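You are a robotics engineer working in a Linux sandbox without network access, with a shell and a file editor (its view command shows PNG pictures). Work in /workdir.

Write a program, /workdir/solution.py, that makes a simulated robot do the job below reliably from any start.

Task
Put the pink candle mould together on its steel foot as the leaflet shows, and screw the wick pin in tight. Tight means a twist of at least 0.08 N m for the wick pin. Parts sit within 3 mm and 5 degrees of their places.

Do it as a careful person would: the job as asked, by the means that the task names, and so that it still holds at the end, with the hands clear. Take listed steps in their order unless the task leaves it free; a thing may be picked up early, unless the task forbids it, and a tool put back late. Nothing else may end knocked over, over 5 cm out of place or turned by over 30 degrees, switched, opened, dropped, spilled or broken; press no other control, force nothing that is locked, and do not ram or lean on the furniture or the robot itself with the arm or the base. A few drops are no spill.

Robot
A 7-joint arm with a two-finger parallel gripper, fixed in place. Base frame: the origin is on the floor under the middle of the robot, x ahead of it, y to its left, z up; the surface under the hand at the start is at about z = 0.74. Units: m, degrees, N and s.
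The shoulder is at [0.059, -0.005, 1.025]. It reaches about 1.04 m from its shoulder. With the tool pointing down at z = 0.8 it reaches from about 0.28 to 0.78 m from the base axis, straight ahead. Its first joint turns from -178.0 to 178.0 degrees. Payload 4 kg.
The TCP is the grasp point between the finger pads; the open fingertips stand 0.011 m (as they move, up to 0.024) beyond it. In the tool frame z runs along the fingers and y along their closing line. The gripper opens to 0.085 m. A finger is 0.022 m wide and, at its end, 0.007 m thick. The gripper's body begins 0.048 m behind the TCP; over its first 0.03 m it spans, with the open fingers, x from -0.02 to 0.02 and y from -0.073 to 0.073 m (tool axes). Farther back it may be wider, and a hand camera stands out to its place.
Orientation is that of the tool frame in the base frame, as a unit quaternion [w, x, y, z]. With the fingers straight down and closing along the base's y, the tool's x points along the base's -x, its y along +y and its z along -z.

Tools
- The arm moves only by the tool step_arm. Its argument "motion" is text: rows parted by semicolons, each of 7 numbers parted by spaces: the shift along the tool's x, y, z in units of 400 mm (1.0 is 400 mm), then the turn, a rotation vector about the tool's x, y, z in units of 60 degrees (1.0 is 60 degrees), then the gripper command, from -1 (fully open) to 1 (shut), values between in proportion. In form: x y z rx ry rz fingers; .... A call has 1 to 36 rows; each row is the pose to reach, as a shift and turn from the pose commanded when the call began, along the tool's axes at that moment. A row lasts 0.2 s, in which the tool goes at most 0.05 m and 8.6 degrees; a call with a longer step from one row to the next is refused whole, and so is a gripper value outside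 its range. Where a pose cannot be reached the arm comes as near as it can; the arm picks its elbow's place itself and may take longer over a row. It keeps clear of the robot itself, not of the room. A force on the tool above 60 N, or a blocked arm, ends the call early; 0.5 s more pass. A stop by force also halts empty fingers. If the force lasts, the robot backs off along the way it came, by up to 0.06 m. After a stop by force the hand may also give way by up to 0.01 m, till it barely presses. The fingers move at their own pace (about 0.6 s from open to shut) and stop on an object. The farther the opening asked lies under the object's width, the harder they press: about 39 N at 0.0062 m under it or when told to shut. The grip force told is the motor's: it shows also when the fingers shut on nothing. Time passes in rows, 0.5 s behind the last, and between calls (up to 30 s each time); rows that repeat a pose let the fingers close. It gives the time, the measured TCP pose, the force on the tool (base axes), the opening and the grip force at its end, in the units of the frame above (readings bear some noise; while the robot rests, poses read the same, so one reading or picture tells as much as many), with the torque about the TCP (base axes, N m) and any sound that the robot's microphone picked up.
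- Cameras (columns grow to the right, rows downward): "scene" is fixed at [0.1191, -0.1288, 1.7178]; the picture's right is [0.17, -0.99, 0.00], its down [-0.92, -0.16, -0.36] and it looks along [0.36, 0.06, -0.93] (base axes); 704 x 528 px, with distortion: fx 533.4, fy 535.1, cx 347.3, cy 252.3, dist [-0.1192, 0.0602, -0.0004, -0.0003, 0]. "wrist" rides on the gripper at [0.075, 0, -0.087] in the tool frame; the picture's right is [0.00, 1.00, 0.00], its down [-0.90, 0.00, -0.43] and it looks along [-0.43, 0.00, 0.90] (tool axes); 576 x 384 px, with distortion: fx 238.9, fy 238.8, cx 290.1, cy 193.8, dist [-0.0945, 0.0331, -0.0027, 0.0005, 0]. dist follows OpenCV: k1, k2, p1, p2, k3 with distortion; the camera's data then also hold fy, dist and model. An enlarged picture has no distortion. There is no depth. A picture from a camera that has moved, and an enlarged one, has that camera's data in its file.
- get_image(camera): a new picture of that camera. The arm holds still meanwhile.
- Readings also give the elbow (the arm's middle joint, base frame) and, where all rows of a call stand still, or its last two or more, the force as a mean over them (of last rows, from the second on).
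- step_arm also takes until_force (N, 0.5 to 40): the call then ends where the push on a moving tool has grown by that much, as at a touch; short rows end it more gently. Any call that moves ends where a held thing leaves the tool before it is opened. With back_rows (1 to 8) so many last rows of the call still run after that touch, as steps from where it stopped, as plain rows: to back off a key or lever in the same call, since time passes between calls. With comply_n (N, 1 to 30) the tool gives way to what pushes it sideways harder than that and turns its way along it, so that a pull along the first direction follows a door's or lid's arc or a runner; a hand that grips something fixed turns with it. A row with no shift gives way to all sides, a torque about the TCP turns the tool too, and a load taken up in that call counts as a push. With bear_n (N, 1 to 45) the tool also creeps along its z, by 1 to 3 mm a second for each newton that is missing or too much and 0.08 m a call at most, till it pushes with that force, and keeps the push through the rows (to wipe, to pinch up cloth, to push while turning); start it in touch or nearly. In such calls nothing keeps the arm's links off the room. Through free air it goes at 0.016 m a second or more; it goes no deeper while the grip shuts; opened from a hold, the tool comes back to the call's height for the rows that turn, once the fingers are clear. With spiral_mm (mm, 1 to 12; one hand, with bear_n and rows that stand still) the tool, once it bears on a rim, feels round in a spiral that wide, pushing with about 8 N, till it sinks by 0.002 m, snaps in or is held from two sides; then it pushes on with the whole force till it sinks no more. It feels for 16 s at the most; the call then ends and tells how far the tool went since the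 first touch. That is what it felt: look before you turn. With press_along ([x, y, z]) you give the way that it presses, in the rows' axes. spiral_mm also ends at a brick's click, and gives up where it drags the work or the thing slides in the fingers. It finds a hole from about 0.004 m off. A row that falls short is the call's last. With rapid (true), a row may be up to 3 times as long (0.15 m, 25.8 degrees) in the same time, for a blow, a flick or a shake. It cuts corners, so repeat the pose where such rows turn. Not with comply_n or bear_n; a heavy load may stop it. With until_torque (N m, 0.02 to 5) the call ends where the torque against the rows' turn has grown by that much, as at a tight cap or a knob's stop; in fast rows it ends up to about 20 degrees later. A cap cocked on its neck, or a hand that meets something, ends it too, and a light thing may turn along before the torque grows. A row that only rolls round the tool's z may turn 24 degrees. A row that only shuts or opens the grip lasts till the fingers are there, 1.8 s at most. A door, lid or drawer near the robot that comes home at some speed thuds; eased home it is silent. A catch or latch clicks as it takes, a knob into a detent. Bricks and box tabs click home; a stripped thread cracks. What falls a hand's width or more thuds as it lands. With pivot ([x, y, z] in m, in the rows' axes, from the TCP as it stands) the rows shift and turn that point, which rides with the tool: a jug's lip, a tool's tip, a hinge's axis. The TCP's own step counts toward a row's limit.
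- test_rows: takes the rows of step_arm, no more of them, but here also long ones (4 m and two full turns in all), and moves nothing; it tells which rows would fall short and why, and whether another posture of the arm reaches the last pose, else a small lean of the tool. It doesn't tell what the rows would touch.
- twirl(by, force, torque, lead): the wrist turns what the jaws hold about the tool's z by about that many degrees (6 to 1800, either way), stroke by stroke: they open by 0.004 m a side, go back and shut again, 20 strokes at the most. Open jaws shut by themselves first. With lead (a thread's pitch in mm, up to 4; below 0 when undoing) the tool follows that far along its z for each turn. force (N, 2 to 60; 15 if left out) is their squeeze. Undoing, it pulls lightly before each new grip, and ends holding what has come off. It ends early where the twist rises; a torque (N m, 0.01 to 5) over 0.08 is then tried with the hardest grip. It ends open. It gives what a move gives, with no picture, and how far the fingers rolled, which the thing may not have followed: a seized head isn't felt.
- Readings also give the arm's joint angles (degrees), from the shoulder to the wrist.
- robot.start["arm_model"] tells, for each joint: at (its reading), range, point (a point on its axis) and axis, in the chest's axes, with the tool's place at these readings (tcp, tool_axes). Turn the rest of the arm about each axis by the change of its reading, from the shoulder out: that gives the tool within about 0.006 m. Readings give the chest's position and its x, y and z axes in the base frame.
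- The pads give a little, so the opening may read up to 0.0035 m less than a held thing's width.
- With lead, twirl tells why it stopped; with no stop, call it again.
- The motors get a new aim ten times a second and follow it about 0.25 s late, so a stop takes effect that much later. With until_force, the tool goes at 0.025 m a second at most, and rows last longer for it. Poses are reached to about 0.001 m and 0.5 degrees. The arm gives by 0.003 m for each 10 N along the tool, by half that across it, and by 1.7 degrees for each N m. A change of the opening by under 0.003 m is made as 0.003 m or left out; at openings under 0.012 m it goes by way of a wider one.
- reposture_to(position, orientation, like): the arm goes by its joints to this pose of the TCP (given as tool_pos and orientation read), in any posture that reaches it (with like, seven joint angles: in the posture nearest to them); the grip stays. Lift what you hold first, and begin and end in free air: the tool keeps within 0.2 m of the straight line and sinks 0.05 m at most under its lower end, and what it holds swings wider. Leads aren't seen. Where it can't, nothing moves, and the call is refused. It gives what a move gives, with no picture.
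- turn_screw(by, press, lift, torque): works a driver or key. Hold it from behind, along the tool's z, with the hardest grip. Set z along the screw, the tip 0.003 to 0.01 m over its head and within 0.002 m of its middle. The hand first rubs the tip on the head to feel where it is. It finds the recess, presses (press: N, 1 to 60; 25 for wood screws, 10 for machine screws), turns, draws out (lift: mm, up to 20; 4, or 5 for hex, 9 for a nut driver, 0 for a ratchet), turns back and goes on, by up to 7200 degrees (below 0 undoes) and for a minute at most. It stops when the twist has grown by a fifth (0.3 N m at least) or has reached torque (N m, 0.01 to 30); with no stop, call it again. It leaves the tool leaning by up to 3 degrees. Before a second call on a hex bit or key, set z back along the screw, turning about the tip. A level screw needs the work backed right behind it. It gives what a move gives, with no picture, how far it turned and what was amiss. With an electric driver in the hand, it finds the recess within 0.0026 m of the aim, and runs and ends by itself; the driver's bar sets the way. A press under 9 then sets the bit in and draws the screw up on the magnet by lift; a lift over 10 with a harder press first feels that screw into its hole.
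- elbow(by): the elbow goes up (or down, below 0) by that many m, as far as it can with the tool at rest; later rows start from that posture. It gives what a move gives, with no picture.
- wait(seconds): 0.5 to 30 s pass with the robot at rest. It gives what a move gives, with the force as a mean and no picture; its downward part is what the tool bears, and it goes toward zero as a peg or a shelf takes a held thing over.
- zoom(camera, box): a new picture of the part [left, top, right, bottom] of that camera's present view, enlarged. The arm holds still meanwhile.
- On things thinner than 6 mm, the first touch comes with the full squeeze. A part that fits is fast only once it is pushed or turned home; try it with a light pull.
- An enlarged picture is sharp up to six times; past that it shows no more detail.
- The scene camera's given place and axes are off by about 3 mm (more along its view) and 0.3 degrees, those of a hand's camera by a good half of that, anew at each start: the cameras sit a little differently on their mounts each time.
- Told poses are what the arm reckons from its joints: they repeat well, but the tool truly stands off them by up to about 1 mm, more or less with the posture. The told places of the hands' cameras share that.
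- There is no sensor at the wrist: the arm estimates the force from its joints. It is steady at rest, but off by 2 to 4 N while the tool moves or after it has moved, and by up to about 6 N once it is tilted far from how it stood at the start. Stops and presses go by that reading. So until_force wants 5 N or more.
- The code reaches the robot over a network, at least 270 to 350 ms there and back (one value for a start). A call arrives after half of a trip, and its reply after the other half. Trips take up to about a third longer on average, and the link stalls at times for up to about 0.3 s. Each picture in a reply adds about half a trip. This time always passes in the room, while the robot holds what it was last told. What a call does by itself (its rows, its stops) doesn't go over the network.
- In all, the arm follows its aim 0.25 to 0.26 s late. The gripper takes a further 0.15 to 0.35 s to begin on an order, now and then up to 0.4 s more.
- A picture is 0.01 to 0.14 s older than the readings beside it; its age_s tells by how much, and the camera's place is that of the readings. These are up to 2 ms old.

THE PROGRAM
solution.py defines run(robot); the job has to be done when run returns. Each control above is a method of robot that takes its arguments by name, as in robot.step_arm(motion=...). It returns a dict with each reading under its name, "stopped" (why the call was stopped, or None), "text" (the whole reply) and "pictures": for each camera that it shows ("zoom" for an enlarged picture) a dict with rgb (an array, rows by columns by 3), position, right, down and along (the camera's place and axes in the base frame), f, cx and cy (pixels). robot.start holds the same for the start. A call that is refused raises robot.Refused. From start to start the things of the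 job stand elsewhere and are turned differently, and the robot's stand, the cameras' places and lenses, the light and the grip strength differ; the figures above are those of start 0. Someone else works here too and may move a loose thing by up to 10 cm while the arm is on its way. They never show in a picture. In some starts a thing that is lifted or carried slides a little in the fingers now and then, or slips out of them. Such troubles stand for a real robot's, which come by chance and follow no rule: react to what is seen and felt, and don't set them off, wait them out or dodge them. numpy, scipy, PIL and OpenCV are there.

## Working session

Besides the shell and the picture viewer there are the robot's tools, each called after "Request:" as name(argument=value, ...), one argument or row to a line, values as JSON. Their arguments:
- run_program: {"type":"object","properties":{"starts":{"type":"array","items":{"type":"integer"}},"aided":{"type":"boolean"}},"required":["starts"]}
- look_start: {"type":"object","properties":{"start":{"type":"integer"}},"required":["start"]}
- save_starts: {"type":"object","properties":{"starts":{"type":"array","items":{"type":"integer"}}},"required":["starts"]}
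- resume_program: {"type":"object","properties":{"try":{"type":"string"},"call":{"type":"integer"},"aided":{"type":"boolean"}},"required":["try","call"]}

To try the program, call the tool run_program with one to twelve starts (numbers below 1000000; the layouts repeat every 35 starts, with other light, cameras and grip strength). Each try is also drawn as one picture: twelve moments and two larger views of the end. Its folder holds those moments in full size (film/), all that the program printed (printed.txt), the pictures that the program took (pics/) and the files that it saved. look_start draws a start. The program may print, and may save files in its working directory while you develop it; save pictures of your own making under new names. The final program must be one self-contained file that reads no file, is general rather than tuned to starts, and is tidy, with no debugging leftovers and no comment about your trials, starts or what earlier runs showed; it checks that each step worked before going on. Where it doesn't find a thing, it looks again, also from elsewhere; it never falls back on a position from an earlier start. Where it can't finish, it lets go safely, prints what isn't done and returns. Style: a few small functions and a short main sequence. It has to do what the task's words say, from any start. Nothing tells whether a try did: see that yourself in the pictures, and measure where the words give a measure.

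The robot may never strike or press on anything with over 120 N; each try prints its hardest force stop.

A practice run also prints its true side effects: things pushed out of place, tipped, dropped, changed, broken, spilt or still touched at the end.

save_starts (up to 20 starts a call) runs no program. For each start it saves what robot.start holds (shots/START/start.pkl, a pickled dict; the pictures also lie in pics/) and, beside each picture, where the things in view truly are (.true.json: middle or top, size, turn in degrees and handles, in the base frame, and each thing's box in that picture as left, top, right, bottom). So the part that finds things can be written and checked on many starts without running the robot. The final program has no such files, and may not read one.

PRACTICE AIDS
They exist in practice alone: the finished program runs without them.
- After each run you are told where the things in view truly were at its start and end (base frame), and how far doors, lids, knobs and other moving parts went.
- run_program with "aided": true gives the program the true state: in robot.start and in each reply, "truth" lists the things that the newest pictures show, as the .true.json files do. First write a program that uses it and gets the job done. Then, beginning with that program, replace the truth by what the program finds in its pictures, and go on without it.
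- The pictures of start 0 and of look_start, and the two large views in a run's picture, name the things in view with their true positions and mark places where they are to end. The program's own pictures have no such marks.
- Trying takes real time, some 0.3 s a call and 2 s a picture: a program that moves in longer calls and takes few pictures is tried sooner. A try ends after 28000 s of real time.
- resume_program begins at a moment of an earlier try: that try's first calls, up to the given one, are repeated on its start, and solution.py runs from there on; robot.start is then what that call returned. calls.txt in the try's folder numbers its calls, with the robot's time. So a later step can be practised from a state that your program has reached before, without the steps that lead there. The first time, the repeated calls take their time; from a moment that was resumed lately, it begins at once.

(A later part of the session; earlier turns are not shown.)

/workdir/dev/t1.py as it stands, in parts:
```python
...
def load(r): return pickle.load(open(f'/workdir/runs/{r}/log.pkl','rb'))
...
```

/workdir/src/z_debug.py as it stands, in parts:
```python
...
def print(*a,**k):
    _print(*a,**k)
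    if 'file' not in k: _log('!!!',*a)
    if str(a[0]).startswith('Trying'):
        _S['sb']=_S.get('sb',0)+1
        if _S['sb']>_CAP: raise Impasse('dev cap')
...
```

```bash
cd /workdir && cat src/a_vision.py; cat src/z_debug.py; cat build.sh; cat dev/ev2.sh; cat dev/ed.py
```

```text
"""Put the split candle mould together on its steel foot and screw the wick pin in.

Every part has an edge model that is fitted to the wrist camera's pictures: on the
table before it is taken, in the hand before it is set in, and on the mould afterwards.
Lengths are in mm, angles in degrees, and poses are 4 x 4 matrices in the base frame.
"""
import contextlib
import functools
import itertools

import cv2
import numpy as np
from numpy.linalg import inv, norm
from scipy.spatial import ConvexHull
from scipy.spatial.distance import cdist
from scipy.spatial.transform import Rotation


# ---------------------------------------------------------------- geometry

def pose(x=0, y=0, z=0, yaw=0, pitch=0, roll=0):
    T = np.eye(4)
    T[:3, :3] = Rotation.from_euler("ZYX", [yaw, pitch, roll], degrees=True).as_matrix()
    T[:3, 3] = x, y, z
    return T


def from_vector(v):
    """The pose for a shift and a rotation vector."""
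    T = pose(*v[:3])
    T[:3, :3] = Rotation.from_rotvec(v[3:], degrees=True).as_matrix()
    return T


def pointing(place, axis):
    """The pose at that place whose z lies along the axis and whose y is level."""
    return pose(*place, *np.degrees([np.arctan2(axis[1], axis[0]), np.arctan2(norm(axis[:2]), axis[2])]))


def to_vector(T):
    return np.r_[T[:3, 3], Rotation.from_matrix(T[:3, :3]).as_rotvec(degrees=True)]


def heading(T):
    return np.degrees(np.arctan2(T[1, 0], T[0, 0]))


def raised(T, height):
    return pose(z=height) @ T


def apply(T, points):
    return np.asarray(points) @ T[:3, :3].T + T[:3, 3]


def unit(v):
    return v / (norm(v, axis=-1, keepdims=True) + 1e-9)


# ---------------------------------------------------------------- shapes

class Shape:
    """Edge samples (point, direction, and the normal where a round side can only show
    as an outline) and the convex solids (planes) that the thing is made of."""

    def __init__(self, edges=(), solids=()):
        self.edges = np.reshape(edges, (-1, 3, 3))
        self.solids = list(solids)
        self.points = self.edges[:, 0]

    def __add__(self, other):
        return Shape(np.vstack([self.edges, other.edges]), self.solids + other.solids)

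    def at(self, T):
        edges = self.edges @ T[:3, :3].T
        edges[:, 0] += T[:3, 3]
        return Shape(edges, [planes @ inv(T) for planes in self.solids])

    def hides(self, points, eye):
        hidden = np.zeros(len(points), bool)
        for planes in self.solids:
            height = points @ planes[:, :3].T + planes[:, 3] + 0.12
            rate = (eye - points) @ planes[:, :3].T + 1e-9
            enter = np.where(rate < 0, -height / rate, 0).max(1)
            hidden |= enter < np.where(rate > 0, -height / rate, 1).min(1)
        return hidden

    def clearance(self, points):
        return min((points @ planes[:, :3].T + planes[:, 3]).max(1).min() for planes in self.solids)


def rectangle(a, b, z, cut=0):
    """A closed outline of half-sizes a and b, with that much cut off its corners."""
    corner = [(a, b - cut), (a - cut, b)] if cut else [(a, b)]
    side = corner + [(-x, y) for x, y in corner[::-1]]
    return np.array([(x, y, z) for x, y in side + [(-x, -y) for x, y in side] + side[:1]], float)


def bracket(a, b, z):
    """Three sides of a mould half, from the parting plane round its back."""
    return np.array([(0, b, z), (a - 1, b, z), (a, b - 1, z), (a, 1 - b, z), (a - 1, -b, z), (0, -b, z)], float)


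def circle(r, z):
    t = np.linspace(0, 2 * np.pi, 25)
    return np.c_[r * np.cos(t), r * np.sin(t), np.full(25, z)]


def line(corners, normal=(0, 0, 0), spacing=4):
    edges = []
    for a, b in zip(np.array(corners[:-1], float), np.array(corners[1:], float)):
        n = int(norm(b - a) / spacing + 0.55)
        edges += [(a + (b - a) * (k + 0.5) / n, unit(b - a), normal) for k in range(n)]
    return Shape(edges)


def dots(a, b, z):
    """Points across a face. They never show as edges, but the hand keeps clear of them."""
    return Shape([((x, y, z), (0, 0, 0), (0, 0, 0)) for x in np.linspace(-a, a, a // 6) for y in np.linspace(-b, b, b // 6)])


def hull(points):
    return Shape(solids=[np.unique(ConvexHull(np.reshape(points, (-1, 3))).equations.round(6), axis=0)])


def block(*outlines, smooth=False):
    """A convex solid through outlines that lie one above another."""
    sides = [line(side, unit(side[0] * (1, 1, 0)) * smooth) for side in np.stack(outlines, 1)]
    return sum([line(outline) for outline in outlines] + sides, hull(outlines))


def ring(*outlines):
    """A ring whose cross-section has a corner on each of the outlines."""
    sections = np.stack(outlines, 1)
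    pieces = [hull(sections[k:k + 2]) for k in range(len(sections) - 1)]
    return sum([line(outline) for outline in outlines] + pieces, Shape())


def half_shape():
    t = np.radians(np.arange(-90, 91, 10))
    r = 13.3 + 1.7 * abs(np.sin(6 * t))
    flutes = np.c_[r * np.cos(t), r * np.sin(t), 0 * t]
    shape = line(np.vstack([flutes, flutes[::-1] + (0, 0, 92), flutes[:1]]))
    for a, b, z0, z1, c in ((29, 25, 0.6, 30, 0.8), (26.5, 22.5, 30, 50, 0.8),
                            (24, 20, 50, 70, 0.8), (21.5, 17.5, 70, 92, 1.5)):
        shape += block(bracket(a, b, z0), bracket(a, b, z1 - c), bracket(a - c, b - c, z1))
    return shape


def band_shape(a, b):
    section = (0, 0.5), (0, 11.5), (0.5, 12), (3.2, 12), (4, 11.2), (4, 0.8)
    return ring(*[rectangle(a - inset, b - inset, z) for inset, z in section])


FOOT = (block(rectangle(70, 55, 0), rectangle(70, 55, 15), rectangle(69, 54, 16)) + dots(69, 54, 16)
        + ring(rectangle(34, 30, 16), rectangle(34, 30, 23.8), rectangle(31.5, 27.5, 24),
               rectangle(29.5, 25.5, 22), rectangle(29.5, 25.5, 16))
        + block(circle(12, 16), circle(11.8, 34), smooth=True))
HALF = half_shape()
FUNNEL = (ring(rectangle(25, 21, 0, 1.5), rectangle(25, 21, 10, 1.5), rectangle(22.3, 18.3, 8, 0.3), rectangle(22.8, 18.8, 0, 0.3))
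          + line(rectangle(25, 21, 10, 1.5), spacing=1.5) + Shape(block(circle(27, 8), circle(27, 28), smooth=True).edges)
          + ring(circle(27, 8), circle(27, 28), circle(24.4, 28), circle(12, 10.5), circle(12, 8)))
PIN = (block(circle(2, 0), circle(2, 125), smooth=True) + block(circle(12.6, 125), circle(12.6, 141), smooth=True)
       + line(circle(2, 0), spacing=0.5) + line(circle(12.6, 125), spacing=1.5) + line(circle(12.6, 141), spacing=1.5))
STAND = block(rectangle(35, 35, 0, 2), rectangle(35, 35, 54.5, 2)) + dots(33, 33, 54.5)
LEAFLET = (block(rectangle(2, 211, 0), rectangle(2, 211, 303)) + dots(151, 211, 2).at(pose(z=151, pitch=-90))).at(pose(2, pitch=29))
LEAFLET += hull([(x, y, z) for x, z in ((3, -30), (3, 0), (148, 262), (230, -30)) for y in (-211, 211)])
PAD = (line([(11, 44.3, -25.5), (11, 44.3, 8.2), (11, 49.3, 8.2), (11, 49.3, -25.5)] * 2)
       + line([(-11, 42.9, -22), (-11, 42.9, 5)]) + line([(-6, 42.9, 11), (6, 42.9, 11)]))
OPEN_PADS = PAD + PAD.at(np.diag([1, -1, 1, 1]))


def fingertip(width):
    """How far the fingertips stand beyond the TCP at that opening."""
    return np.interp(width, (25, 44, 54, 62, 70, 85), (24, 22, 20.2, 18.4, 16, 11))


@functools.cache
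def hand(width):
    """The gripper with its camera and the wrist, in the tool frame."""
    def box(x0, x1, y0, y1, z0, z1):
        return block(*[rectangle((x1 - x0) / 2, (y1 - y0) / 2, z) + ((x0 + x1) / 2, (y0 + y1) / 2, 0) for z in (z0, z1)])

    y, z = width / 2, fingertip(width)
    finger = (box(-11, 11, y, y + 7, z - 37, z) + box(-8, 8, y + 7, y + 13, z - 45, z - 8)
              + box(-19, 19, y + 3, y + 33, z - 85, z - 42))
    return (finger + finger.at(pose(yaw=180)) + box(-20, 20, -40, 40, -100, -48) + box(-53, 38, -38, 38, -120, -82)
            + box(62, 97, -13, 13, -115, -83) + box(-46, 80, -46, 46, -230, -120) + box(-68, 68, -68, 68, -380, -230))


# ---------------------------------------------------------------- seeing

# hue, its tolerance, least saturation
COLOURS = {"pink": (333, 17, 0.22), "blue": (220, 20, 0.38), "yellow": (50, 16, 0.33),
           "red": (358, 16, 0.35), "brass": (37, 16, 0.62), "wood": (35, 16, 0.25)}


class Picture:
    """An undistorted picture, its camera's pose, and the things that may block the view."""

    def __init__(self, data, camera, blockers=Shape()):
        self.camera, self.blockers = camera, blockers
        self.f, self.centre = data["f"], np.array([data["cx"], data["cy"]])
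        rgb = cv2.GaussianBlur(data["rgb"].astype(np.float32) / 255, (0, 0), 0.7)
        self.image, self.hsv = np.sqrt(rgb), cv2.cvtColor(rgb, cv2.COLOR_RGB2HSV)
        self.size = np.array(rgb.shape[1::-1])
        self.heeded = np.ones_like(rgb[..., 0])
        self.regions = dict.fromkeys((None, "steel", "black", "brass"), self.heeded.copy())
        self.faintest = max(0.008, 3 * np.median(norm(np.diff(self.image, axis=1), axis=2)))

    def project(self, points):
        p = apply(inv(self.camera), points)
        return self.f * p[..., :2] / np.maximum(p[..., 2:], 1) + self.centre

    def on_plane(self, pixels, z):
        rays = np.insert((pixels - self.centre) / self.f, 2, 1, axis=-1) @ self.camera[:3, :3].T
        return self.camera[:3, 3] + rays * (z - self.camera[2, 3]) / rays[..., 2:]

    def scale(self, point):
        """Pixels for each mm at that point."""
        return self.f / apply(inv(self.camera), point)[2]

    def ignore(self, points):
        """Leave the outline of these points out of all colour masks."""
        outline = cv2.convexHull(self.project(points).astype(np.int32))
        cv2.fillConvexPoly(self.heeded, outline, 0)
        cv2.polylines(self.heeded, [outline], True, 0, 7)

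    def mask(self, colour):
        h, s, v = cv2.split(self.hsv)
        if colour == "steel":
            found = (v > 1.2 * np.median(v)) & (s < 0.25)
        elif colour == "steel rim":
            found = (v > 1.25 * cv2.morphologyEx(v, cv2.MORPH_OPEN, np.ones((9, 9))) + 0.0125) & (s < 0.25)
        elif colour == "black":
            found = (v < 0.75 * np.median(v)) & (1.3 * v + 0.013 < cv2.morphologyEx(v, cv2.MORPH_CLOSE, np.ones((25, 25))))
        else:
            hue, tolerance, saturation = COLOURS[colour]
            found = (abs((h - hue + 180) % 360 - 180) < tolerance) & (s > saturation) & (v > 0.08)
        return found * self.heeded

    def changes(self, earlier, z):
        """Where the plane at height z looks different from an earlier picture."""
        pixels = np.dstack(np.indices(self.image.shape[:2])[::-1])
        then = sample(earlier.image, earlier.project(self.on_plane(pixels, z)))
        then *= np.median(self.image / (then + 0.01), axis=(0, 1))
        return norm(self.image - np.clip(self.image, cv2.erode(then, np.ones((5, 5))), cv2.dilate(then, np.ones((5, 5)))), axis=2) > 0.04

    def near(self, colour):
        if colour not in self.regions:
            self.regions[colour] = cv2.dilate(self.mask(colour), np.ones((7, 7)))
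        return self.regions[colour]

    def edges_of(self, shape, T):
        """The visible edge samples: points (shape's frame), pixels, and normals in the picture."""
        eye = apply(inv(T), self.camera[:3, 3])
        points, directions, normals = shape.edges.transpose(1, 0, 2)
        pixels = self.project(apply(T, points))
        along = self.project(apply(T, points + directions)) - pixels
        across = np.cross(unit(eye - points), directions)
        seen = (abs(pixels - self.size / 2) < self.size / 2 - 4).all(1) & (norm(across, axis=1) > 0.2)
        seen &= norm(np.cross(unit(across), normals), axis=1) < 0.132
        seen[seen] = ~shape.hides(points[seen], eye)
        seen[seen] = ~self.blockers.hides(apply(T, points[seen]), self.camera[:3, 3])
        return points[seen], pixels[seen], unit(along[seen, ::-1] * (-1, 1))

    def nearest_edges(self, pixels, normals, reach):
        """How far along each normal the picture's nearest clear edge lies (nan: none)."""
        steps = np.arange(-2 * round(2 * reach) - 4, 2 * round(2 * reach) + 5) / 4
        rays = pixels[:, None] + steps[:, None] * normals[:, None]
        strips = [sample(self.image, rays + k * normals[:, None, ::-1] * (-1, 1)) for k in range(-2, 3)]
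        profile = np.mean(strips, 0)
        slope = norm(profile[:, 4:] - profile[:, :-4], axis=2)
        askew = norm(strips[-1] - strips[0], axis=2)[:, 3:-3] / 4
        middle, steps = slope[:, 1:-1], steps[3:-3]
        peak = (middle >= slope[:, :-2]) & (middle > slope[:, 2:]) & (middle > np.maximum(self.faintest, 2 * askew))
        merit = peak * np.sqrt(middle) * np.exp(-(steps / reach) ** 2)
        return np.where(peak.any(1), steps[merit.argmax(1)], np.nan)

    def misfit(self, shape, poses, reach, colour):
        """For each edge sample at the first pose, in units of the reach: how far off the
        picture's edge lies (nan: none of that colour), and how far the other poses move it."""
        points, pixels, normals = self.edges_of(shape, poses[0])
        if not len(points):
            return np.empty((0, len(poses)))
        reach = max(reach * self.scale(apply(poses[0], points.mean(0))), 1.5)
        error = self.nearest_edges(pixels, normals, reach)
        error[sample(self.near(colour), (pixels + np.nan_to_num(error)[:, None] * normals)[None])[0] == 0] = np.nan
        moved = [((self.project(apply(T, points)) - pixels) * normals).sum(1) for T in poses[1:]]
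        return np.transpose([error] + moved) / reach


def sample(image, pixels):
    return cv2.remap(image, pixels.astype(np.float32), None, cv2.INTER_LINEAR, borderMode=cv2.BORDER_REPLICATE)


def refine(pictures, shape, guess, freedom, colour=None):
    """Fit the shape's edges to the pictures'. freedom: how far it may shift and turn from
    the guess, in its own axes. Returns the pose and the share of its edges that were met."""
    state, prior = np.zeros(6), 1 / np.square(freedom, dtype=float)
    for reach in np.geomspace(min(3, max(freedom[:3])), 0.5, 6):
        poses = [guess @ from_vector(state + d) for d in 0.01 * np.eye(7, 6, -1)]
        misfit = np.vstack([picture.misfit(shape, poses, reach, colour) for picture in pictures])
        met, error, slopes = np.isfinite(misfit[:, 0]), np.nan_to_num(misfit[:, 0]), misfit[:, 1:] / 0.01
        step = np.zeros(6)
        for _ in range(4):
            weight = met / (1 + (3 * (error - slopes @ step)) ** 2)
            step = np.linalg.solve(slopes.T * weight @ slopes + np.diag(prior), slopes.T * weight @ error - prior * state)
        state += step
    return guess @ from_vector(state), np.sum(met & (abs(error - slopes @ step) < 0.6)) / (len(met) + 20 * len(pictures))


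def slide(picture, shape, guesses, radius, colour, detail=0.9):
    """Slide each guess by up to radius over the picture, shrunk to detail pixels a mm. The best matches come first."""
    middle = apply(guesses[0], shape.points.mean(0))
    shrink = min(1, detail / picture.scale(middle))
    image = cv2.resize(picture.image, None, fx=shrink, fy=shrink, interpolation=cv2.INTER_AREA)
    wanted = cv2.resize(picture.near(colour), image.shape[1::-1], interpolation=cv2.INTER_AREA) > 0
    gy, gx = np.gradient(cv2.GaussianBlur(image, (0, 0), 0.6), axis=(0, 1))
    r = int(radius * picture.scale(middle) * shrink) + 1
    maps = []
    for angle in np.arange(12, dtype=np.float32) * np.pi / 12:
        c, s = np.cos(angle), np.sin(angle)
        edge = norm(c * gx + s * gy, axis=2) - 2 * norm(c * gy - s * gx, axis=2)
        maps.append(np.pad(wanted * np.sqrt(np.clip(edge / 0.06 - 0.05, 0, 1)), r + 1))
    windows = np.lib.stride_tricks.sliding_window_view(np.array(maps), (2 * r + 1, 2 * r + 1), axis=(1, 2))
    matches = []
    for T in guesses:
        points, pixels, normals = picture.edges_of(shape, T)
        bins = np.round(np.arctan2(normals[:, 1], normals[:, 0]) * 12 / np.pi).astype(int) % 12
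        u, v = ((pixels + 0.5) * shrink + 1).astype(int).T
        crowd = 1 / np.maximum(1, (cdist(pixels, pixels) < 3 * picture.scale(middle)).sum(1))
        score = np.tensordot(crowd.astype(np.float32), windows[bins, v, u], 1)
        shift = (np.array(np.unravel_index(score.argmax(), score.shape))[::-1] - r) / shrink
        middle = apply(T, points.mean(0)) if len(points) else middle
        step = picture.on_plane(picture.project(middle) + shift, middle[2]) - middle
        matches.append((score.max() / (crowd.sum() + 30), pose(*step) @ T))
    return [T for _, T in sorted(matches, key=lambda match: -match[0])]


def best(fits):
    return max(fits, key=lambda fit: fit[1])


def locate(picture, shape, guesses, radius, freedom, colour=None):
    """The shape's pose near one of the guesses, and the share of its edges that were met."""
    starts = slide(picture, shape, guesses, radius, colour)[:5] + [guesses[len(guesses) // 2]]
    return best(refine([picture], shape, T, freedom, colour) for T in starts)


def locate_tumbled(pictures, shape, guesses, nudge, colour):
    """The same from several pictures, for rough guesses that may also be off in height."""
    free, fits = (10, 10, 10, 10, 10, 10), []
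    nudges = [pose(0, 0, 0, *angles) for angles in itertools.product((-nudge, 0, nudge), repeat=3)]
    for picture in pictures:
        rough = slide(picture, shape, guesses, 25, colour, detail=0.45)[:10]
        ray = unit(picture.camera[:3, 3] - rough[0][:3, 3])
        for T in slide(picture, shape, [T @ turn for T in rough for turn in nudges], 6, colour)[:6]:
            fits += [refine(pictures, shape, pose(*depth * ray) @ T, free, colour) for depth in range(-27, 28, 9)]
    return refine(pictures, shape, best(fits)[0], free, colour)


def darkest_point(pictures, place):
    """The point near that place which the pictures agree on as the middle of something black."""
    grid, brightness = place + np.mgrid[-60:61:1.5, -60:61:1.5, -15:60:2].reshape(3, 81, -1).transpose(1, 2, 0), 0
    for picture in pictures:
        blurred = cv2.GaussianBlur(np.minimum(picture.hsv[..., 2], np.quantile(picture.hsv[..., 2], 0.3)), (0, 0), 5 * picture.scale(place))
        brightness += sample(blurred, picture.project(grid))
    return grid.reshape(-1, 3)[brightness.argmin()]


def rod_ends(pictures, start, ends):
    """Those of the ends to which the pictures most clearly show a thin rod from the start."""
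    score = 0
    for picture in pictures:
        pixels = picture.project(start + np.linspace(0.15, 1, 24)[:, None, None] * (ends - start))
        across = unit(pixels[-1] - pixels[0])[:, ::-1] * (-3.5, 3.5) * picture.scale(start)
        left, middle, right = (sample(picture.image, pixels + k * across) for k in (-1, 0, 1))
        score += np.clip(norm(2 * middle - left - right, axis=2) - norm(left - right, axis=2), 0, 0.1).sum(0)
    for _ in range(8):
        end = ends[score.argmax()]
        score[norm(ends - end, axis=1) < 8] = 0
        yield end


def spots(picture, mask, z, inner, outer, centre):
    """Likely places, best first, where the mask shows a ring that stands alone at height z."""
    dx, dy = np.mgrid[-450:450:2, -450:450:2]
    x, y = dx + centre[0], dy + centre[1]
    pixels = picture.project(np.dstack([x, y, np.full(x.shape, z)]))
    plan = sample(mask, pixels) * (abs(pixels - picture.size / 2) < picture.size / 2).all(2)
    r = np.hypot(*np.mgrid[-80:81:2, -80:81:2])
    rim, gap = (r >= inner) & (r <= outer), (r < inner - 6) | (abs(r - outer - 18) < 8)
    score = cv2.filter2D(plan, -1, rim / rim.sum() - 1.5 * gap / gap.sum()) * np.exp(-(np.hypot(dx, dy) / 380) ** 4)
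    for _ in range(5):
        k = np.unravel_index(score.argmax(), score.shape)
        if score[k] > 0.08:
            yield x[k], y[k]
        score[np.hypot(x - x[k], y - y[k]) < 35] = 0


# ======== DEV ONLY
import pickle as _pk, sys as _sys, time as _time, warnings as _w; _w.simplefilter("ignore",UserWarning)
np.set_printoptions(precision=1,suppress=True,linewidth=200)
_S=dict(n=0,f=None,t=0,depth=0,pics=[],t0=_time.process_time())
def _log(*a):
    if _S['f'] is None: _S['f']=open('log.txt','w')
    print(f"{_S['t']:6.1f}",*a,file=_S['f'],flush=True)
def _ypr(T): return np.r_[T[:3,3],Rotation.from_matrix(T[:3,:3]).as_euler('ZYX',degrees=True)]
def _who(k):
    f=_sys._getframe(k+1)
    while f.f_code.co_name.startswith('<') or f.f_code.co_name in('best','w'): f=f.f_back
    return f.f_code.co_name
def _overlay(pic,shape,T):
    if not hasattr(pic,'dbg'): return
    P,u,n=pic.edges_of(shape,T)
    if len(P):
        e=pic.nearest_edges(u,n,max(1.5,.5*pic.scale(T[:3,3])))
        for a,o in zip(u,e): cv2.circle(pic.dbg,tuple(np.round(a*8).astype(int)),7,(0,255,0) if abs(o)<1 else (0,0,255),-1,cv2.LINE_AA,3)
    cv2.imwrite(f'v{pic.n:03d}.jpg',pic.dbg,[cv2.IMWRITE_JPEG_QUALITY,90])
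def _wrapfit(fn):
    def w(pic,shape,g,*a,**k):
        _S['depth']+=1
        try: T,s=fn(pic,shape,g,*a,**k)
        finally: _S['depth']-=1
        pics=pic if isinstance(pic,list) else [pic]; who=_who(0)
        if _S['depth']==0 and (who not in('calibrate','measure','fits_on_seats') or fn.__name__!='refine' or s>getattr(pics[0],'best'+who,0.3)):
            setattr(pics[0],'best'+who+('' if fn.__name__=='refine' else 'x'),s)
            g0=g[len(g)//2] if isinstance(g,list) else g
            _log(f'   {fn.__name__} v{pics[0].n:03d}',who,len(shape.points),a[-1] if isinstance(a[-1],str) else '',f'share {s:.2f}',_ypr(T),'d',to_vector(inv(g0)@T))
            for p in pics: _overlay(p,shape,T)
        return T,s
    return w
refine=_wrapfit(refine); locate=_wrapfit(locate); locate_tumbled=_wrapfit(locate_tumbled)
_look=Arm.look
def look(self,*a,**k):
    t0=self.tool; p=_look(self,*a,**k); _S['n']+=1; p.n=_S['n']; p.raw=(p.image[...,::-1]**2*255).astype(np.uint8); p.dbg=p.raw.copy()
    cv2.imwrite(f'v{p.n:03d}.jpg',p.dbg); _S['pics'].append(dict(n=p.n,camera=p.camera,f=p.f,centre=p.centre,tool=self.tool,width=self.width,grasp=self.grasp,state=[(t.name,t.pose,t.last,getattr(t,'seat',None)) for t in ([_S['bench'].foot,_S['bench'].stand,_S['bench'].leaflet]+_S['bench'].parts)])); _pk.dump(_S['pics'],open('pics.pkl','wb'))
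    return p
Arm.look=look
_binit=Bench.__init__
def binit(self): _binit(self); _S['bench']=self
Bench.__init__=binit
_read=Arm.read
def read(self,reply,aim=None):
    _S['t']=reply['t']
    try: r=_read(self,reply,aim)
    except Setback: _log('SLIP at',_ypr(self.tool@DOWN),_who(2),_who(3),'w',self.width,reply['stopped'],[l for l in reply['text'].split('\n') if l.startswith('heard')]); raise
    _log(_who(2),_ypr(self.tool@DOWN),'' if aim is None or self.tool is aim else ('OFF',to_vector(inv(aim)@self.tool)),'w',round(self.width,1),'F',reply['force'],'j',np.round(reply['joint angles']).astype(int),(reply['stopped'] or '')[:110],[l for l in reply['text'].split('\n') if l.startswith(('sound','heard','fingers rolled'))] or '')
    return r
Arm.read=read
_plan=plan
def plan(arm,bench,part):
    _S['pl']=_S.get('pl',0)+1
    if _S['pl']>_CAP+12: raise Impasse('dev cap')
    _S['cf']=0; t=_time.process_time(); r=_plan(arm,bench,part)
    _log('PLAN',part.name,'at',_ypr(part.pose),'grasp',_ypr(r[0]@DOWN),r[1],'lean',round(lean(part.pose@r[0])),round(lean(r[3]@r[0])),'seat' if r[2] is not None else ('table',_ypr(r[3])),f'{_time.process_time()-t:.1f}s')
    return r
_can=Arm.can_follow
def can(self,*g):
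    r=_can(self,*g)
    _S['cf']+=not r
    if not r and _S['cf'] in(1,5,20,100): _log('   cannot follow',_S['cf'],_ypr(g[1]@DOWN),_ypr(g[2]@DOWN))
    return r
Arm.can_follow=can
_lp=likely_places
def likely_places(*a):
    r=_lp(*a); _log('   places',a[1].name,*[np.round(p) for p in r]); return r
_print=print
def print(*a,**k):
    _print(*a,**k)
    if 'file' not in k: _log('!!!',*a)
    if str(a[0]).startswith('Trying'):
        _S['sb']=_S.get('sb',0)+1
        if _S['sb']>_CAP: raise Impasse('dev cap')
# fault injection
_FAULT=1; _CAP=7
_run=run
def run(robot):
    if _FAULT:
        rng=np.random.default_rng(int(abs(robot.start['tool_pos'][0]*1e4))+_SEED); F=dict(left=None,part=None,count={})
        class R:
            def __getattr__(s,k): return getattr(robot,k)
            def step_arm(s,motion,**k):
                arm=_S.get('arm')
                if not arm or not arm.load: F['part']=None; return robot.step_arm(motion=motion,**k)
                if F['part'] is not arm.load:
                    F['part']=arm.load; c=F['count'][id(arm.load)]=F['count'].get(id(arm.load),0)+1
                    F['left']=rng.uniform(*_RANGE) if c==1 and rng.random()<_FAULT and any(w in arm.load.name for w in _WHICH) else 1e9
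                rows=np.array([r.split() for r in motion.split(';')],float)
                d=np.cumsum(norm(np.diff(rows[:,:3],axis=0,prepend=np.zeros((1,3))),axis=1))*400
                if d[-1]<F['left']: F['left']-=d[-1]; return robot.step_arm(motion=motion,**k)
                i=int(np.argmax(d>=F['left'])); F['left']=1e9; rows=rows[:i+4]; rows[i:,6]=1-2*min(OPEN,arm.opening+22)/OPEN
                r=dict(robot.step_arm(motion='; '.join(' '.join(f'{v:.6f}' for v in row) for row in rows),**k)); robot.wait(seconds=1)
                r['stopped']='INJECTED: left the tool'; arm.opening+=22
                return r
        _ai=Arm.__init__
        def ai(self,r): _ai(self,r); _S['arm']=self
        Arm.__init__=ai
        _run(R())
    else: _run(robot)
    _log('CPU',_time.process_time()-_S['t0'])
_SEED,_RANGE,_WHICH=1,(70,380),('pin',)
#!/bin/bash
cd /workdir; if [ "$1" = final ]; then cat src/a_vision.py src/b_arm.py > solution.py; else cat src/a_vision.py src/b_arm.py src/z_debug.py > solution.py; fi; python3 -c "import solution"
#!/bin/bash
# ev2.sh run t0 n : plan/fit/grip events
grep "SLIP\|!!!\|tumbled\|PLAN\|inspect.*share\|measure.*share\|stopped in\| grip " /workdir/runs/$1/log.txt | grep -v "fits_on\|twirl\|grip \[ *400\. " | awk -v a=$2 '$1>=a' | sed 's/  */ /g; s/\[ /\[/g; s/ d \[.*//; s/ F \[[^]]*\]//; s/ j \[[^]]*\]//; s/array//; s/Trying again: //; s/locate_tumbled//; s/ 1043 black//; s/stopped in row [0-9]*://; s/\(\.\)[0-9]\([], ]\)/\2/g; s/\.\([], ]\)/\1/g; s/, / /g; s/-0\([] ]\)/0\1/g' | cut -c1-${W:-140} | head -${3:-30}
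class Ed:
    def __init__(s,f): s.f='/workdir/src/'+f; s.s=open(s.f).read()
    def __call__(s,a,b):
        assert s.s.count(a)==1,(a,s.s.count(a))
        s.s=s.s.replace(a,b); open(s.f,'w').write(s.s)
A,B,Z=Ed('a_vision.py'),Ed('b_arm.py'),Ed('z_debug.py')
```

```bash
cd /workdir && sed -n 300,412p src/b_arm.py
```

```text
            merit[norm(grid - spot, axis=1) < 100] = -np.inf
            yield spot

    def relief(self, least):
        """A map of how high things stand within 12 mm of each place."""
        heights, points = np.full((600, 600), TABLE + least, np.float32), self.others().points
        np.maximum.at(heights, cells(points), points[:, 2])
        return cv2.dilate(heights, cv2.getStructuringElement(cv2.MORPH_ELLIPSE, (7, 7)))


def cells(points):
    return tuple(np.clip(points[..., k] / 4 + 300.5, 0, 599).astype(int) for k in (0, 1))


def stands(T):
    """Whether a pose is upright on the table, within the errors of measurement."""
    return abs(T[2, 3] - TABLE) < 4 and lean(T @ DOWN) < 4


def levelled(T):
    return pose(*T[:2, 3], TABLE, heading(T))


# ---------------------------------------------------------------- getting about

def bent_way(poses, body, relief, bulge):
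    """The TCP's places when the way bulges sideways, each as low as the body can pass over the relief."""
    k = np.linspace(0, 1, len(poses))[:, None]
    places = poses[:, :3, 3] + 4 * k * (1 - k) * (*bulge, 0)
    points = body @ poses[:, :3, :3].transpose(0, 2, 1) + places[:, None]
    places[:, 2] += (relief[cells(points)] + 15 - points[..., 2]).max(1)
    places[:, 2] = (places[:, 2] - 1.5 * np.maximum(0, cdist(places[:, :2], places[:, :2]) - 8)).max(1)
    return places


def travel(arm, bench, goal):
    """Go to the goal, or to above it. The empty hand goes over everything; a part is carried
    low and round tall things, so that it cannot fall far."""
    start, body = arm.tool, hand(round(arm.width)).points[::2]
    poses = [start] + route(start, goal, np.clip(norm(goal[:3, 3] - start[:3, 3]) / 16, 1, 12) if arm.load else 30)
    poses = np.array([within_reach(T) for T in poses])
    if arm.load:
        body = np.vstack([body, apply(inv(arm.grasp), arm.load.shape.points)])
        relief = bench.relief(100 * any(thing.pose is None and thing is not arm.load for thing in bench.things()))
        ways = [bent_way(poses, body, relief, bulge) for bulge in itertools.product(range(-120, 121, 20), repeat=2)]
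        places = min(ways, key=lambda way: 30 * bench.outside(way).sum() + norm(np.diff(way, axis=0, prepend=[start[:3, 3]]), axis=1)
                     @ (way[:, 2] - min(start[2, 3], goal[2, 3]) + 30))
    else:
        places = bent_way(poses, body, bench.relief(150), (0, 0))
    keep_up = [0, -1] if arm.load else slice(None)
    places[keep_up, 2] = np.maximum(places[keep_up, 2], poses[keep_up, 2, 3])
    poses[:, :3, 3] = places
    if not arm.move(*map(within_reach, poses), step=15 if arm.load else 40):
        raise Setback("the arm was stopped on its way")


# ---------------------------------------------------------------- finding things

def search(arm, bench, thing, overview):
    """The pose of a thing that stands upright: look closely at each likely spot of the overview."""
    if thing is bench.pin:
        return None if bench.stand.pose is None else raised(bench.stand.pose, 9.5)
    if thing is bench.leaflet:
        guesses = [pose(*bench.foot.pose[:2, 3] + (150, y), TABLE, yaw) for y in (-80, 0, 80) for yaw in range(-16, 17, 2)]
        found, share = locate(overview, LEAFLET, guesses, 80, RESTING)
        return found if share > 0.3 else None
    if thing is bench.foot and thing.last is not None:
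        found, share = locate(overview, thing.shape, [thing.last @ pose(yaw=yaw) for yaw in range(-60, 61, 3)], 120, RESTING)
        return found if share > SEEN else None
    colour, z, inner, outer = thing.ring
    centre = (600, -100) if thing is bench.foot else bench.foot.pose[:2, 3]
    twins = [part.pose[:2, 3] for part in bench.parts if part.shape is thing.shape and part.pose is not None]
    for x, y in spots(overview, overview.mask(colour), TABLE + z, inner, outer, centre):
        if all(norm(twin - (x, y)) > 35 for twin in twins):
            guesses = thing.turned(pose(x, y, TABLE) @ pose(*-thing.shape.points.mean(0)[:2]))
            picture = arm.look(apply(guesses[0], thing.shape.points), 35, bench.others())
            found, share = locate(picture, thing.shape, guesses, 24, RESTING, thing.colour)
            if share > SEEN and all(norm(twin - found[:2, 3]) > 5 for twin in twins):
                bench.places.append(found[:2, 3])
                return found
    return None


def likely_places(bench, part, overview):
    """Where the centre of a lost part may be: where the table has changed, or on the mould. Nearest first."""
    overview.heeded[:] = 1
    for thing in [bench.stand] + bench.parts:
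        if thing.pose is not None and (thing.shape is part.shape or part.colour in ("steel", "black")):
            overview.ignore(apply(thing.pose, thing.shape.points))
    mask = overview.mask(part.colour) * overview.changes(bench.first_view, TABLE)
    places = [np.array([x, y, TABLE + 26]) for x, y in spots(overview, mask, TABLE + 20, 0, part.size, bench.foot.pose[:2, 3])]
    places += [apply(raised(bench.foot.pose @ bench.free_seats(part)[0], z), part.centre) for z in range(15, min(part.entry + 20, 70), 45)]
    if part is bench.pin and bench.stand.pose is not None:
        places.append(apply(raised(bench.stand.pose, 9.5), part.centre))
    last = apply(part.last, part.centre)
    if not any(norm(place - last) < 20 for place in places) and last[2] < TABLE + 80:
        places.append(np.r_[last[:2], TABLE + 26])
    return sorted(places, key=lambda place: norm(place[:2] - last[:2]))


def fits_on_seats(pictures, bench, part):
    return [refine(pictures, part.shape, bench.foot.pose @ seat, (1, 1, 1, 1, 1, 1), part.colour) for seat in bench.free_seats(part)[:2]]


def hunt(arm, bench, part, overview):
    """The pose of a lost part, which may lie any way up: look at each likely place from three sides."""
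    fits = []
    for place in likely_places(bench, part, overview):
        pictures = []
        for x, y, z in place + [(-40, 110, 290), (-200, 0, 290), (-40, -110, 290)]:
            travel(arm, bench, pose(max(340, x), y, z) @ LOOKING)
            pictures.append(arm.look([place], 150 if part is bench.pin else 85, bench.others()))
            for twin in bench.parts:
```

```bash
cd /workdir && grep -n "PLAN wick" runs/021_start6/log.txt | cut -c1-250; awk '/PLAN wick/{c++} c>=2' runs/021_start6/log.txt | sed 's/  */ /g; s/\[ /\[/g; s/ F \[[^]]*\]//; s/array//' | cut -c1-210 | head -40
```

```text
206: 307.2 PLAN wick pin at [556.7 181.8 749.4  76.7  -0.    0. ] grasp [  0.   0. 145. -60.   0.  -0.] 25 lean 0 0 seat 7.8s
234: 418.5 PLAN wick pin at [ 591.3  114.4  741.9 -143.3   85.5   -0. ] grasp [-17.   -0.  145.7 180.   45.   -0. ] 25 lean 40 45 seat 5.7s
 418.5 PLAN wick pin at [591.3 114.4 741.9 -143.3 85.5 -0. ] grasp [-17. -0. 145.7 180. 45. -0. ] 25 lean 40 45 seat 5.7s
 429.4 travel [452.5 10.9 920.5 36.7 -40.5 -0. ] w 39.7 j [97 -34 105 138 3 6 52] 
 435.8 fit [452.5 10.9 804.5 36.7 -40.5 -0. ] w 39.7 j [117 -51 133 144 10 -19 61] 
 435.8 locate v052 inspect 1043 black share 0.45 [591.5 115.3 739.6 -143.3 85. -0.5] d [2.3 -0.7 -0.9 -0.6 -0.5 0. ]
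 437.4 pick [453.8 10.4 804.5 37.2 -40.5 0.1] w 39.7 j [117 -51 133 144 10 -20 61] 
 440.1 pick [477. 28.2 770.3 37.2 -40.5 0.1] w 39.7 j [125 -57 138 141 9 -26 62] 
 441.5 grip [477. 28.2 770.3 37.2 -40.5 0.1] w 25.1 j [125 -57 138 141 9 -25 62] 
 448.1 travel [603.1 -56.1 1020.8 52.3 16.5 0. ] ('OFF', ([-2.6, -0.3, 0.5, 0.1, -0. , 0.2])) w 25.1 j [165 -46 143 52 36 101 40] 
 450.2 travel [614.6 -65.7 1029.2 57.2 34. -0.7] ('OFF', ([2. , -2.3, -0.9, 1.2, 11. , 2.3])) w 25.1 j [175 -56 143 36 55 118 48] 
 450.2 locate v053 sight_foot 3533 share 0.62 [606.5 -84.3 740. 90.3 -0. 0. ] d [-0.9 0.6 -0. 0. -0. 0.2]
 450.2 locate v053 measure 1043 black share 0.64 [611.2 -71.2 1028.6 58.4 32.1 179.4] d [-5.5 -0.5 4.5 -0.7 1.9 -1.1]
 452.3 set_in [613.6 -66.5 1028. 56.9 34.3 -0.9] ('OFF', ([-2.5, -3.1, 4.6, 0.7, 12.6, 1.6])) w 25.1 j [175 -56 144 37 55 117 48] 
 453.6 set_in [613.5 -66.8 1022.5 57.7 36.1 -0.8] ('OFF', ([-23.9, -2.9, -15. , 0.3, 10.9, 0.9])) w 25.1 j [176 -56 144 38 56 117 48] 
 453.6 locate v054 sight_foot 3533 share 0.61 [606.3 -84.4 740. 90.2 -0. 0. ] d [-0.1 0.1 0. 0. -0. -0.1]
 453.6 locate v054 measure 1043 black share 0.65 [614. -67.1 1023.1 58.1 35.7 179.3] d [-0.4 0.1 0.2 -0.1 0.4 -0.2]
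 456.1 set_in [612.2 -67.8 1017.4 57.3 37.2 -1.3] ('OFF', ([-21.6, -3.4, -10.1, -0.1, 10.1, 0.9])) w 25.1 j [176 -57 142 39 58 118 46] 
 462.7 set_in [614.8 -66.5 934.2 58.5 44.3 -0.8] ('OFF', ([-1.4, -1.1, 2.6, -0.3, 0.4, -0.3])) w 25.1 j [175 -66 135 43 68 118 39] 
 463.7 set_in [614.9 -66.5 934.6 58.5 44.3 -0.8] ('OFF', ([-24.5, -1.7, -16.2, -0.4, 3. , -0.1])) w 25.1 j [175 -66 135 43 68 118 39] 
 464.9 set_in [615.2 -66.3 938.5 58.5 44.3 -0.8] ('OFF', ([38.3, -2.1, 41.3, -0.4, 3. , -0.1])) w 25.1 j [175 -66 135 43 68 118 39] 
 466.2 set_in [613.6 -67.4 944.2 58.5 44.2 -1.3] ('OFF', ([32.9, -2.9, 38.7, -0.8, 3.1, -0. ])) w 25.1 j [175 -65 134 44 68 118 39] 
 467.4 set_in [612.4 -68.1 948.6 58.5 44.2 -1.3] ('OFF', ([28.9, -3.5, 36.6, -0.8, 3.1, -0. ])) w 25.1 j [175 -65 134 44 68 118 39] 
 467.4 locate v055 sight_foot 3533 share 0.60 [606.7 -83.9 740. 90.1 0. 0. ] d [0.5 -0.4 -0. 0. 0. -0.1]
 467.4 locate v055 measure 1043 black share 0.72 [608. -76.8 947.7 58.9 40. 179. ] d [-6.1 0. 8.1 0. 4.2 -0.1]
 469.7 set_in [612.5 -68.3 950.7 58.5 44.7 -1.5] ('OFF', ([23.3, -3.5, 41.8, -1. , 6.9, -0.2])) w 25.1 j [175 -65 135 44 68 118 39] 
 471.1 set_in [612.2 -68.1 945.1 58.1 45.2 -1.9] ('OFF', ([-42. , -3.1, -10. , -1.2, 6.3, 0.1])) w 25.1 j [175 -65 135 44 68 118 39] 
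 472.2 set_in [611.3 -67.7 947.3 58.2 45.1 -1.9] ('OFF', ([25.9, -4.8, 44. , -1.3, 6.5, 0. ])) w 25.1 j [175 -65 135 44 68 118 38] 
 473.2 set_in [610.9 -69. 949.3 58.3 44.9 -2.4] ('OFF', ([22.7, -5.9, 44. , -0.7, 5.8, -1.4])) w 25.1 j [175 -64 134 46 68 118 38] 
 474.3 set_in [610.9 -68.7 949.8 58.3 44.9 -2.4] ('OFF', ([23.3, -4.6, 43.3, -1.9, 6.7, 0. ])) w 25.1 j [175 -64 134 46 68 118 38] 
 474.3 locate v056 sight_foot 3533 share 0.57 [606.7 -83.9 740. 90.1 0. 0. ] d [-0.1 0. -0. 0. 0. -0.1]
 474.3 locate v056 measure 1043 black share 0.73 [610.1 -71. 949.8 57.8 45.6 177.3] d [-1.4 -0. 2.3 0. -0.6 0.3]
 476.6 set_in [610.8 -68.8 952.6 58.3 44.9 -2.4] ('OFF', ([19.3, -4.6, 44. , -1.9, 6.1, 0.3])) w 25.1 j [175 -64 134 46 68 118 38] 
 478.0 set_in [611.1 -68.3 947.1 58. 45.4 -2.7] ('OFF', ([-45.3, -4.2, -8.9, -2. , 5.6, 0.4])) w 25.1 j [175 -65 134 46 69 118 38] 
 479.0 set_in [610.2 -68.2 948.3 58. 45.4 -2.7] ('OFF', ([22.7, -5.4, 46.6, -2. , 5.6, 0.4])) w 25.1 j [175 -64 134 46 69 118 38] 
 479.0 !!! Trying again: the wick pin does not go onto its seat.
 480.4 travel [609. -69.8 962. 58.3 45.2 -3.1] ('OFF', ([40.2, 104.4, -61.6, -7.6, -64. , -19.6])) w 25.1 j [175 -63 136 46 67 117 39] 
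 480.4 !!! Trying again: row 1 steps farther than a row can; nothing moved.
 482.0 travel [607.4 -71.8 975.1 58.2 44.9 -3.3] ('OFF', ([46. , 107. , -78. , -7.6, -64.6, -19.8])) w 25.1 j [175 -62 136 46 67 118 40] 
 482.0 !!! Trying again: row 1 steps farther than a row can; nothing moved.
 483.5 travel [606.4 -72.4 982.7 58.3 44.9 -3.2] ('OFF', ([51.5, 108.7, -88.2, -7.4, -65.2, -20. ])) w 25.1 j [175 -60 138 46 66 118 41] 
 483.5 !!! Trying again: row 1 steps farther than a row can; nothing moved.
```

```bash
cd /workdir && ls shots | tr '\n' ' '; python3 - <<'E'
import json,glob,numpy as np
for s in range(20):
    fs=sorted(glob.glob(f'shots/{s}/**/*scene*.true.json',recursive=True))
    if not fs: continue
    d=json.load(open(fs[0]))
    th=d if isinstance(d,list) else d.get('things',d)
    if s==0: print(str(th)[:1500])
    break
E
```

```text
0 1 10 11 12 13 14 15 16 17 18 19 2 3 4 5 6 7 8 9 [{'name': 'pink mould half', 'centre': [0.4, -0.163, 0.786], 'size': [0.029, 0.05, 0.092], 'yaw': 120.0, 'tilt': 0, 'foot_top_z': [0.74, 0.832], 'box': [379, 278, 406, 319]}, {'name': 'pink mould half', 'centre': [0.482, 0.026, 0.786], 'size': [0.029, 0.05, 0.092], 'yaw': 70.0, 'tilt': 0, 'foot_top_z': [0.74, 0.832], 'box': [287, 221, 313, 262]}, {'name': 'blue mould band', 'centre': [0.587, 0.006, 0.746], 'size': [0.062, 0.054, 0.012], 'yaw': 82.0, 'tilt': 0, 'foot_top_z': [0.74, 0.752], 'box': [302, 185, 339, 218]}, {'name': 'yellow mould band', 'centre': [0.425, -0.062, 0.746], 'size': [0.057, 0.049, 0.012], 'yaw': 59.0, 'tilt': 0, 'foot_top_z': [0.74, 0.752], 'box': [320, 264, 359, 302]}, {'name': 'red mould band', 'centre': [0.415, -0.31, 0.746], 'size': [0.052, 0.044, 0.012], 'yaw': 11.0, 'tilt': 0, 'foot_top_z': [0.74, 0.752], 'box': [456, 294, 483, 323]}, {'name': 'mould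 funnel', 'centre': [0.514, -0.301, 0.754], 'size': [0.054, 0.054, 0.028], 'yaw': -43.0, 'tilt': 0, 'foot_top_z': [0.74, 0.768], 'box': [452, 242, 486, 275]}, {'name': 'wick pin', 'centre': [0.57, 0.128, 0.82], 'size': [0.026, 0.026, 0.141], 'yaw': 14.0, 'tilt': 2, 'foot_top_z': [0.75, 0.891], 'box': [242, 157, 258, 191]}, {'name': 'pin stand', 'centre': [0.569, 0.129, 0.767], 'size': [0.07, 0.07, 0.055], 'yaw': -76.0, 'tilt': 0, 'foot_top_z': [0.74, 0.795], 'box': [237, 173, 277, 218]}]
```

```bash
cd /workdir && python3 - <<'E'
import json,glob,numpy as np
for s in range(20):
    fs=sorted(glob.glob(f'shots/{s}/**/*scene*.true.json',recursive=True))
    d=json.load(open(fs[0]))
    rest=[t for t in d if not any(w in t['name'] for w in('half','band','funnel','wick','stand'))]
    job=np.array([t['centre'][:2] for t in d if t not in rest])*1000
    print(s,job.min(0),job.max(0),[(t['name'],t.get('centre') or t.get('top'),t['size'],t['yaw']) for t in rest] if s<2 else [(t['name'][:6],np.round(np.array(t.get('centre') or t.get('top'))[:2]*1000).astype(int).tolist(),t['yaw']) for t in rest])
E
grep -n "PLAN wick\|SLIP" runs/021_start3/log.txt runs/021_start12/log.txt | cut -c1-230; ls runs/021_start3
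```

```text
runs/021_start3/log.txt:224: 400.5 PLAN wick pin at [537.4 246.1 749.4  24.4  -0.    0. ] grasp [  0.   0. 145.   0.   0.  -0.] 25 lean 0 0 seat 6.6s
runs/021_start3/log.txt:231: 426.7 SLIP at [563.8 153.1 899.5   8.8  -0.4   0.4] travel set_in w 37.199999999999996 INJECTED: left the tool []
runs/021_start3/log.txt:321: 904.5 PLAN wick pin at [ 685.3  102.   881.    42.6    0.2 -180. ] grasp [ -2.3 -12.8  74.1  80.   50.  180. ] 4 lean 50 41 ('table', array([ 578.6, -269.6,  756.5,   60. ,   -0. ,  -90. ])) 5.3s
runs/021_start3/log.txt:409:1330.6 PLAN wick pin at [ 583.  -269.   742.   152.    85.5    0. ] grasp [-18.4  -0.  144.9 180.   50.   -0. ] 25 lean 36 50 seat 4.8s
runs/021_start3/log.txt:440:1396.9 PLAN wick pin at [607.1   1.4 759.5 -90.    0.6  -0.1] grasp [ -0.  -0. 145. 100.   0.  -0.] 25 lean 1 0 seat 7.3s
runs/021_start3/log.txt:458:1441.7 PLAN wick pin at [ 609.    17.6  760.9 -124.8    1.2    0. ] grasp [ -0.  -0. 145. 120.   0.  -0.] 25 lean 1 0 seat 7.6s
runs/021_start12/log.txt:203: 307.6 PLAN wick pin at [689.3 198.7 749.4  15.2  -0.    0. ] grasp [  0.   0. 145.   0.   0.  -0.] 25 lean 0 0 seat 6.3s
runs/021_start12/log.txt:210: 332.7 SLIP at [ 675.2   25.6 1002.7    7.9   -0.     0.6] travel set_in w 37.1 INJECTED: left the tool ['heard: thud']
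runs/021_start12/log.txt:243: 487.4 PLAN wick pin at [ 815.3 -258.9  742.   112.    85.5   -0. ] grasp [-16.   -0.  138.8 180.   70.   -0. ] 25 lean 16 20 ('table', array([ 608.2, -231.3,  753.3,  150. ,   90. ,    0. ])) 5.3s
runs/021_start12/log.txt:268: 556.4 PLAN wick pin at [ 609.6 -231.   742.   150.7   85.5   -0. ] grasp [-18.4  -0.  144.9 180.   50.   -0. ] 25 lean 36 50 seat 5.2s
runs/021_start12/log.txt:300: 621.6 PLAN wick pin at [656.4 -18.7 758.7  89.8   0.5   0.4] grasp [   0.   -0.  145. -100.    0.    0.] 25 lean 1 0 seat 6.9s
runs/021_start12/log.txt:317: 666.2 PLAN wick pin at [658.5 -29.1 760.4 -94.7   3.2   0. ] grasp [ -0.   0. 145.  80.   0.  -0.] 25 lean 3 0 seat 7.9s
calls.txt
film
film.png
log.txt
pics
pics.pkl
printed.txt
solution.py
v001.jpg
v002.jpg
v003.jpg
v004.jpg
v005.jpg
v006.jpg
v007.jpg
v008.jpg
v009.jpg
v010.jpg
v011.jpg
v012.jpg
v013.jpg
v014.jpg
v015.jpg
v016.jpg
v017.jpg
v018.jpg
v019.jpg
v020.jpg
v021.jpg
v022.jpg
v023.jpg
v024.jpg
v025.jpg
v026.jpg
v027.jpg
v028.jpg
v029.jpg
v030.jpg
v031.jpg
v032.jpg
v033.jpg
v034.jpg
v035.jpg
v036.jpg
v037.jpg
v038.jpg
v039.jpg
v040.jpg
v041.jpg
v042.jpg
v043.jpg
v044.jpg
v045.jpg
v046.jpg
v047.jpg
v048.jpg
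v049.jpg
v050.jpg
v051.jpg
v052.jpg
v053.jpg
v054.jpg
v055.jpg
v056.jpg
v057.jpg
v058.jpg
v059.jpg
v060.jpg
v061.jpg
v062.jpg
v063.jpg
v064.jpg
v065.jpg
v066.jpg
v067.jpg
v068.jpg
v069.jpg
v070.jpg
v071.jpg
v072.jpg
v073.jpg
v074.jpg
v075.jpg
v076.jpg
v077.jpg
v078.jpg
v079.jpg
v080.jpg
v081.jpg
v082.jpg
v083.jpg
v084.jpg
v085.jpg
v086.jpg
v087.jpg
v088.jpg
v089.jpg
v090.jpg
v091.jpg
v092.jpg
v093.jpg
v094.jpg
v095.jpg
v096.jpg
v097.jpg
v098.jpg
v099.jpg
v100.jpg
v101.jpg
v102.jpg
v103.jpg
v104.jpg
v105.jpg
v106.jpg
v107.jpg
v108.jpg
v109.jpg
v110.jpg
v111.jpg
v112.jpg
v113.jpg
v114.jpg
v115.jpg
v116.jpg
v117.jpg
v118.jpg
v119.jpg
v120.jpg
v121.jpg
v122.jpg
v123.jpg
v124.jpg
v125.jpg
v126.jpg
v127.jpg
v128.jpg
v129.jpg
v130.jpg
v131.jpg
v132.jpg
v133.jpg
v134.jpg
v135.jpg
v136.jpg
v137.jpg
v138.jpg
v139.jpg
v140.jpg
v141.jpg
v142.jpg
v143.jpg
v144.jpg
v145.jpg
v146.jpg
v147.jpg
v148.jpg
v149.jpg
v150.jpg
v151.jpg
v152.jpg
v153.jpg
v154.jpg
v155.jpg
v156.jpg
v157.jpg
v158.jpg
v159.jpg
v160.jpg
v161.jpg
v162.jpg
v163.jpg
v164.jpg
v165.jpg
v166.jpg
v167.jpg
v168.jpg
v169.jpg
v170.jpg
v171.jpg
v172.jpg
v173.jpgTraceback (most recent call last):
  File "<stdin>", line 5, in <module>
  File "<stdin>", line 5, in <genexpr>
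TypeError: string indices must be integers, not 'str'
```

```bash
cd /workdir && python3 - <<'E'
import json,glob,numpy as np
for s in range(20):
    d=[]
    for f in glob.glob(f'shots/{s}/**/*.true.json',recursive=True):
        x=json.load(open(f))
        if isinstance(x,dict): 
            x=[t for v in x.values() if isinstance(v,list) for t in v if isinstance(t,dict)]
        d+=[t for t in x if t['name'] not in [u['name'] for u in d] or 'half' in t['name']]
    rest=[t for t in d if not any(w in t['name'] for w in('half','band','funnel','wick','stand'))]
    job=np.array([t['centre'][:2] for t in d if t not in rest])*1000
    print(s,job.min(0),job.max(0),[(t['name'][:12],np.round(np.array(t.get('centre') or t.get('top'))[:2]*1000).astype(int).tolist(),t.get('yaw')) for t in rest])
E
tail -5 runs/021_start12/printed.txt | cut -c1-400
```

```text
0 [ 400. -310.] [587. 129.] []
1 [ 585. -368.] [733. 171.] []
2 [ 453. -360.] [684.  56.] []
3 [ 457. -234.] [693. 246.] []
4 [ 475. -301.] [726. 121.] []
5 [ 490. -229.] [763. 144.] []
6 [ 461. -231.] [724. 177.] [('steel mould ', [608, -85], -90.0)]
7 [ 567. -297.] [772. 123.] []
8 [ 514. -378.] [814. 139.] [('steel mould ', [658, -135], -90.0)]
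9 [ 518. -324.] [758. 106.] [('steel mould ', [658, -135], -90.0)]
10 [ 461. -244.] [738. 171.] []
11 [ 411. -311.] [660. 105.] [('orange hexag', [453, -500], -73.0), ('purple trian', [486, -568], -50.0), ('clear ribbon', [610, -462], 1.0), ('steel mould ', [558, -135], -90.0), ('yellow star ', [490, -641], -112.0)]
12 [ 491. -219.] [690. 242.] []
13 [ 518. -190.] [761. 232.] [('steel mould ', [658, -35], -90.0)]
14 [ 468. -285.] [719. 184.] [('orange hexag', [503, -500], -73.0), ('purple trian', [536, -568], -50.0), ('clear ribbon', [660, -462], 1.0), ('steel mould ', [608, -135], -90.0), ('yellow star ', [540, -641], -112.0)]
15 [ 492. -227.] [730. 162.] []
16 [ 407. -334.] [676.  87.] []
17 [ 465. -301.] [704. 121.] [('orange hexag', [503, -500], -73.0), ('purple trian', [536, -568], -50.0), ('steel mould ', [608, -135], -90.0)]
18 [ 472. -419.] [713.  81.] [('orange hexag', [503, -550], -73.0)]
19 [ 566. -287.] [814. 156.] []
Trying again: the wick pin slipped out of the fingers.
Trying again: the wick pin does not sit right.
Trying again: the wick pin is not where it was.
The mould is together and the wick pin is tight.
```

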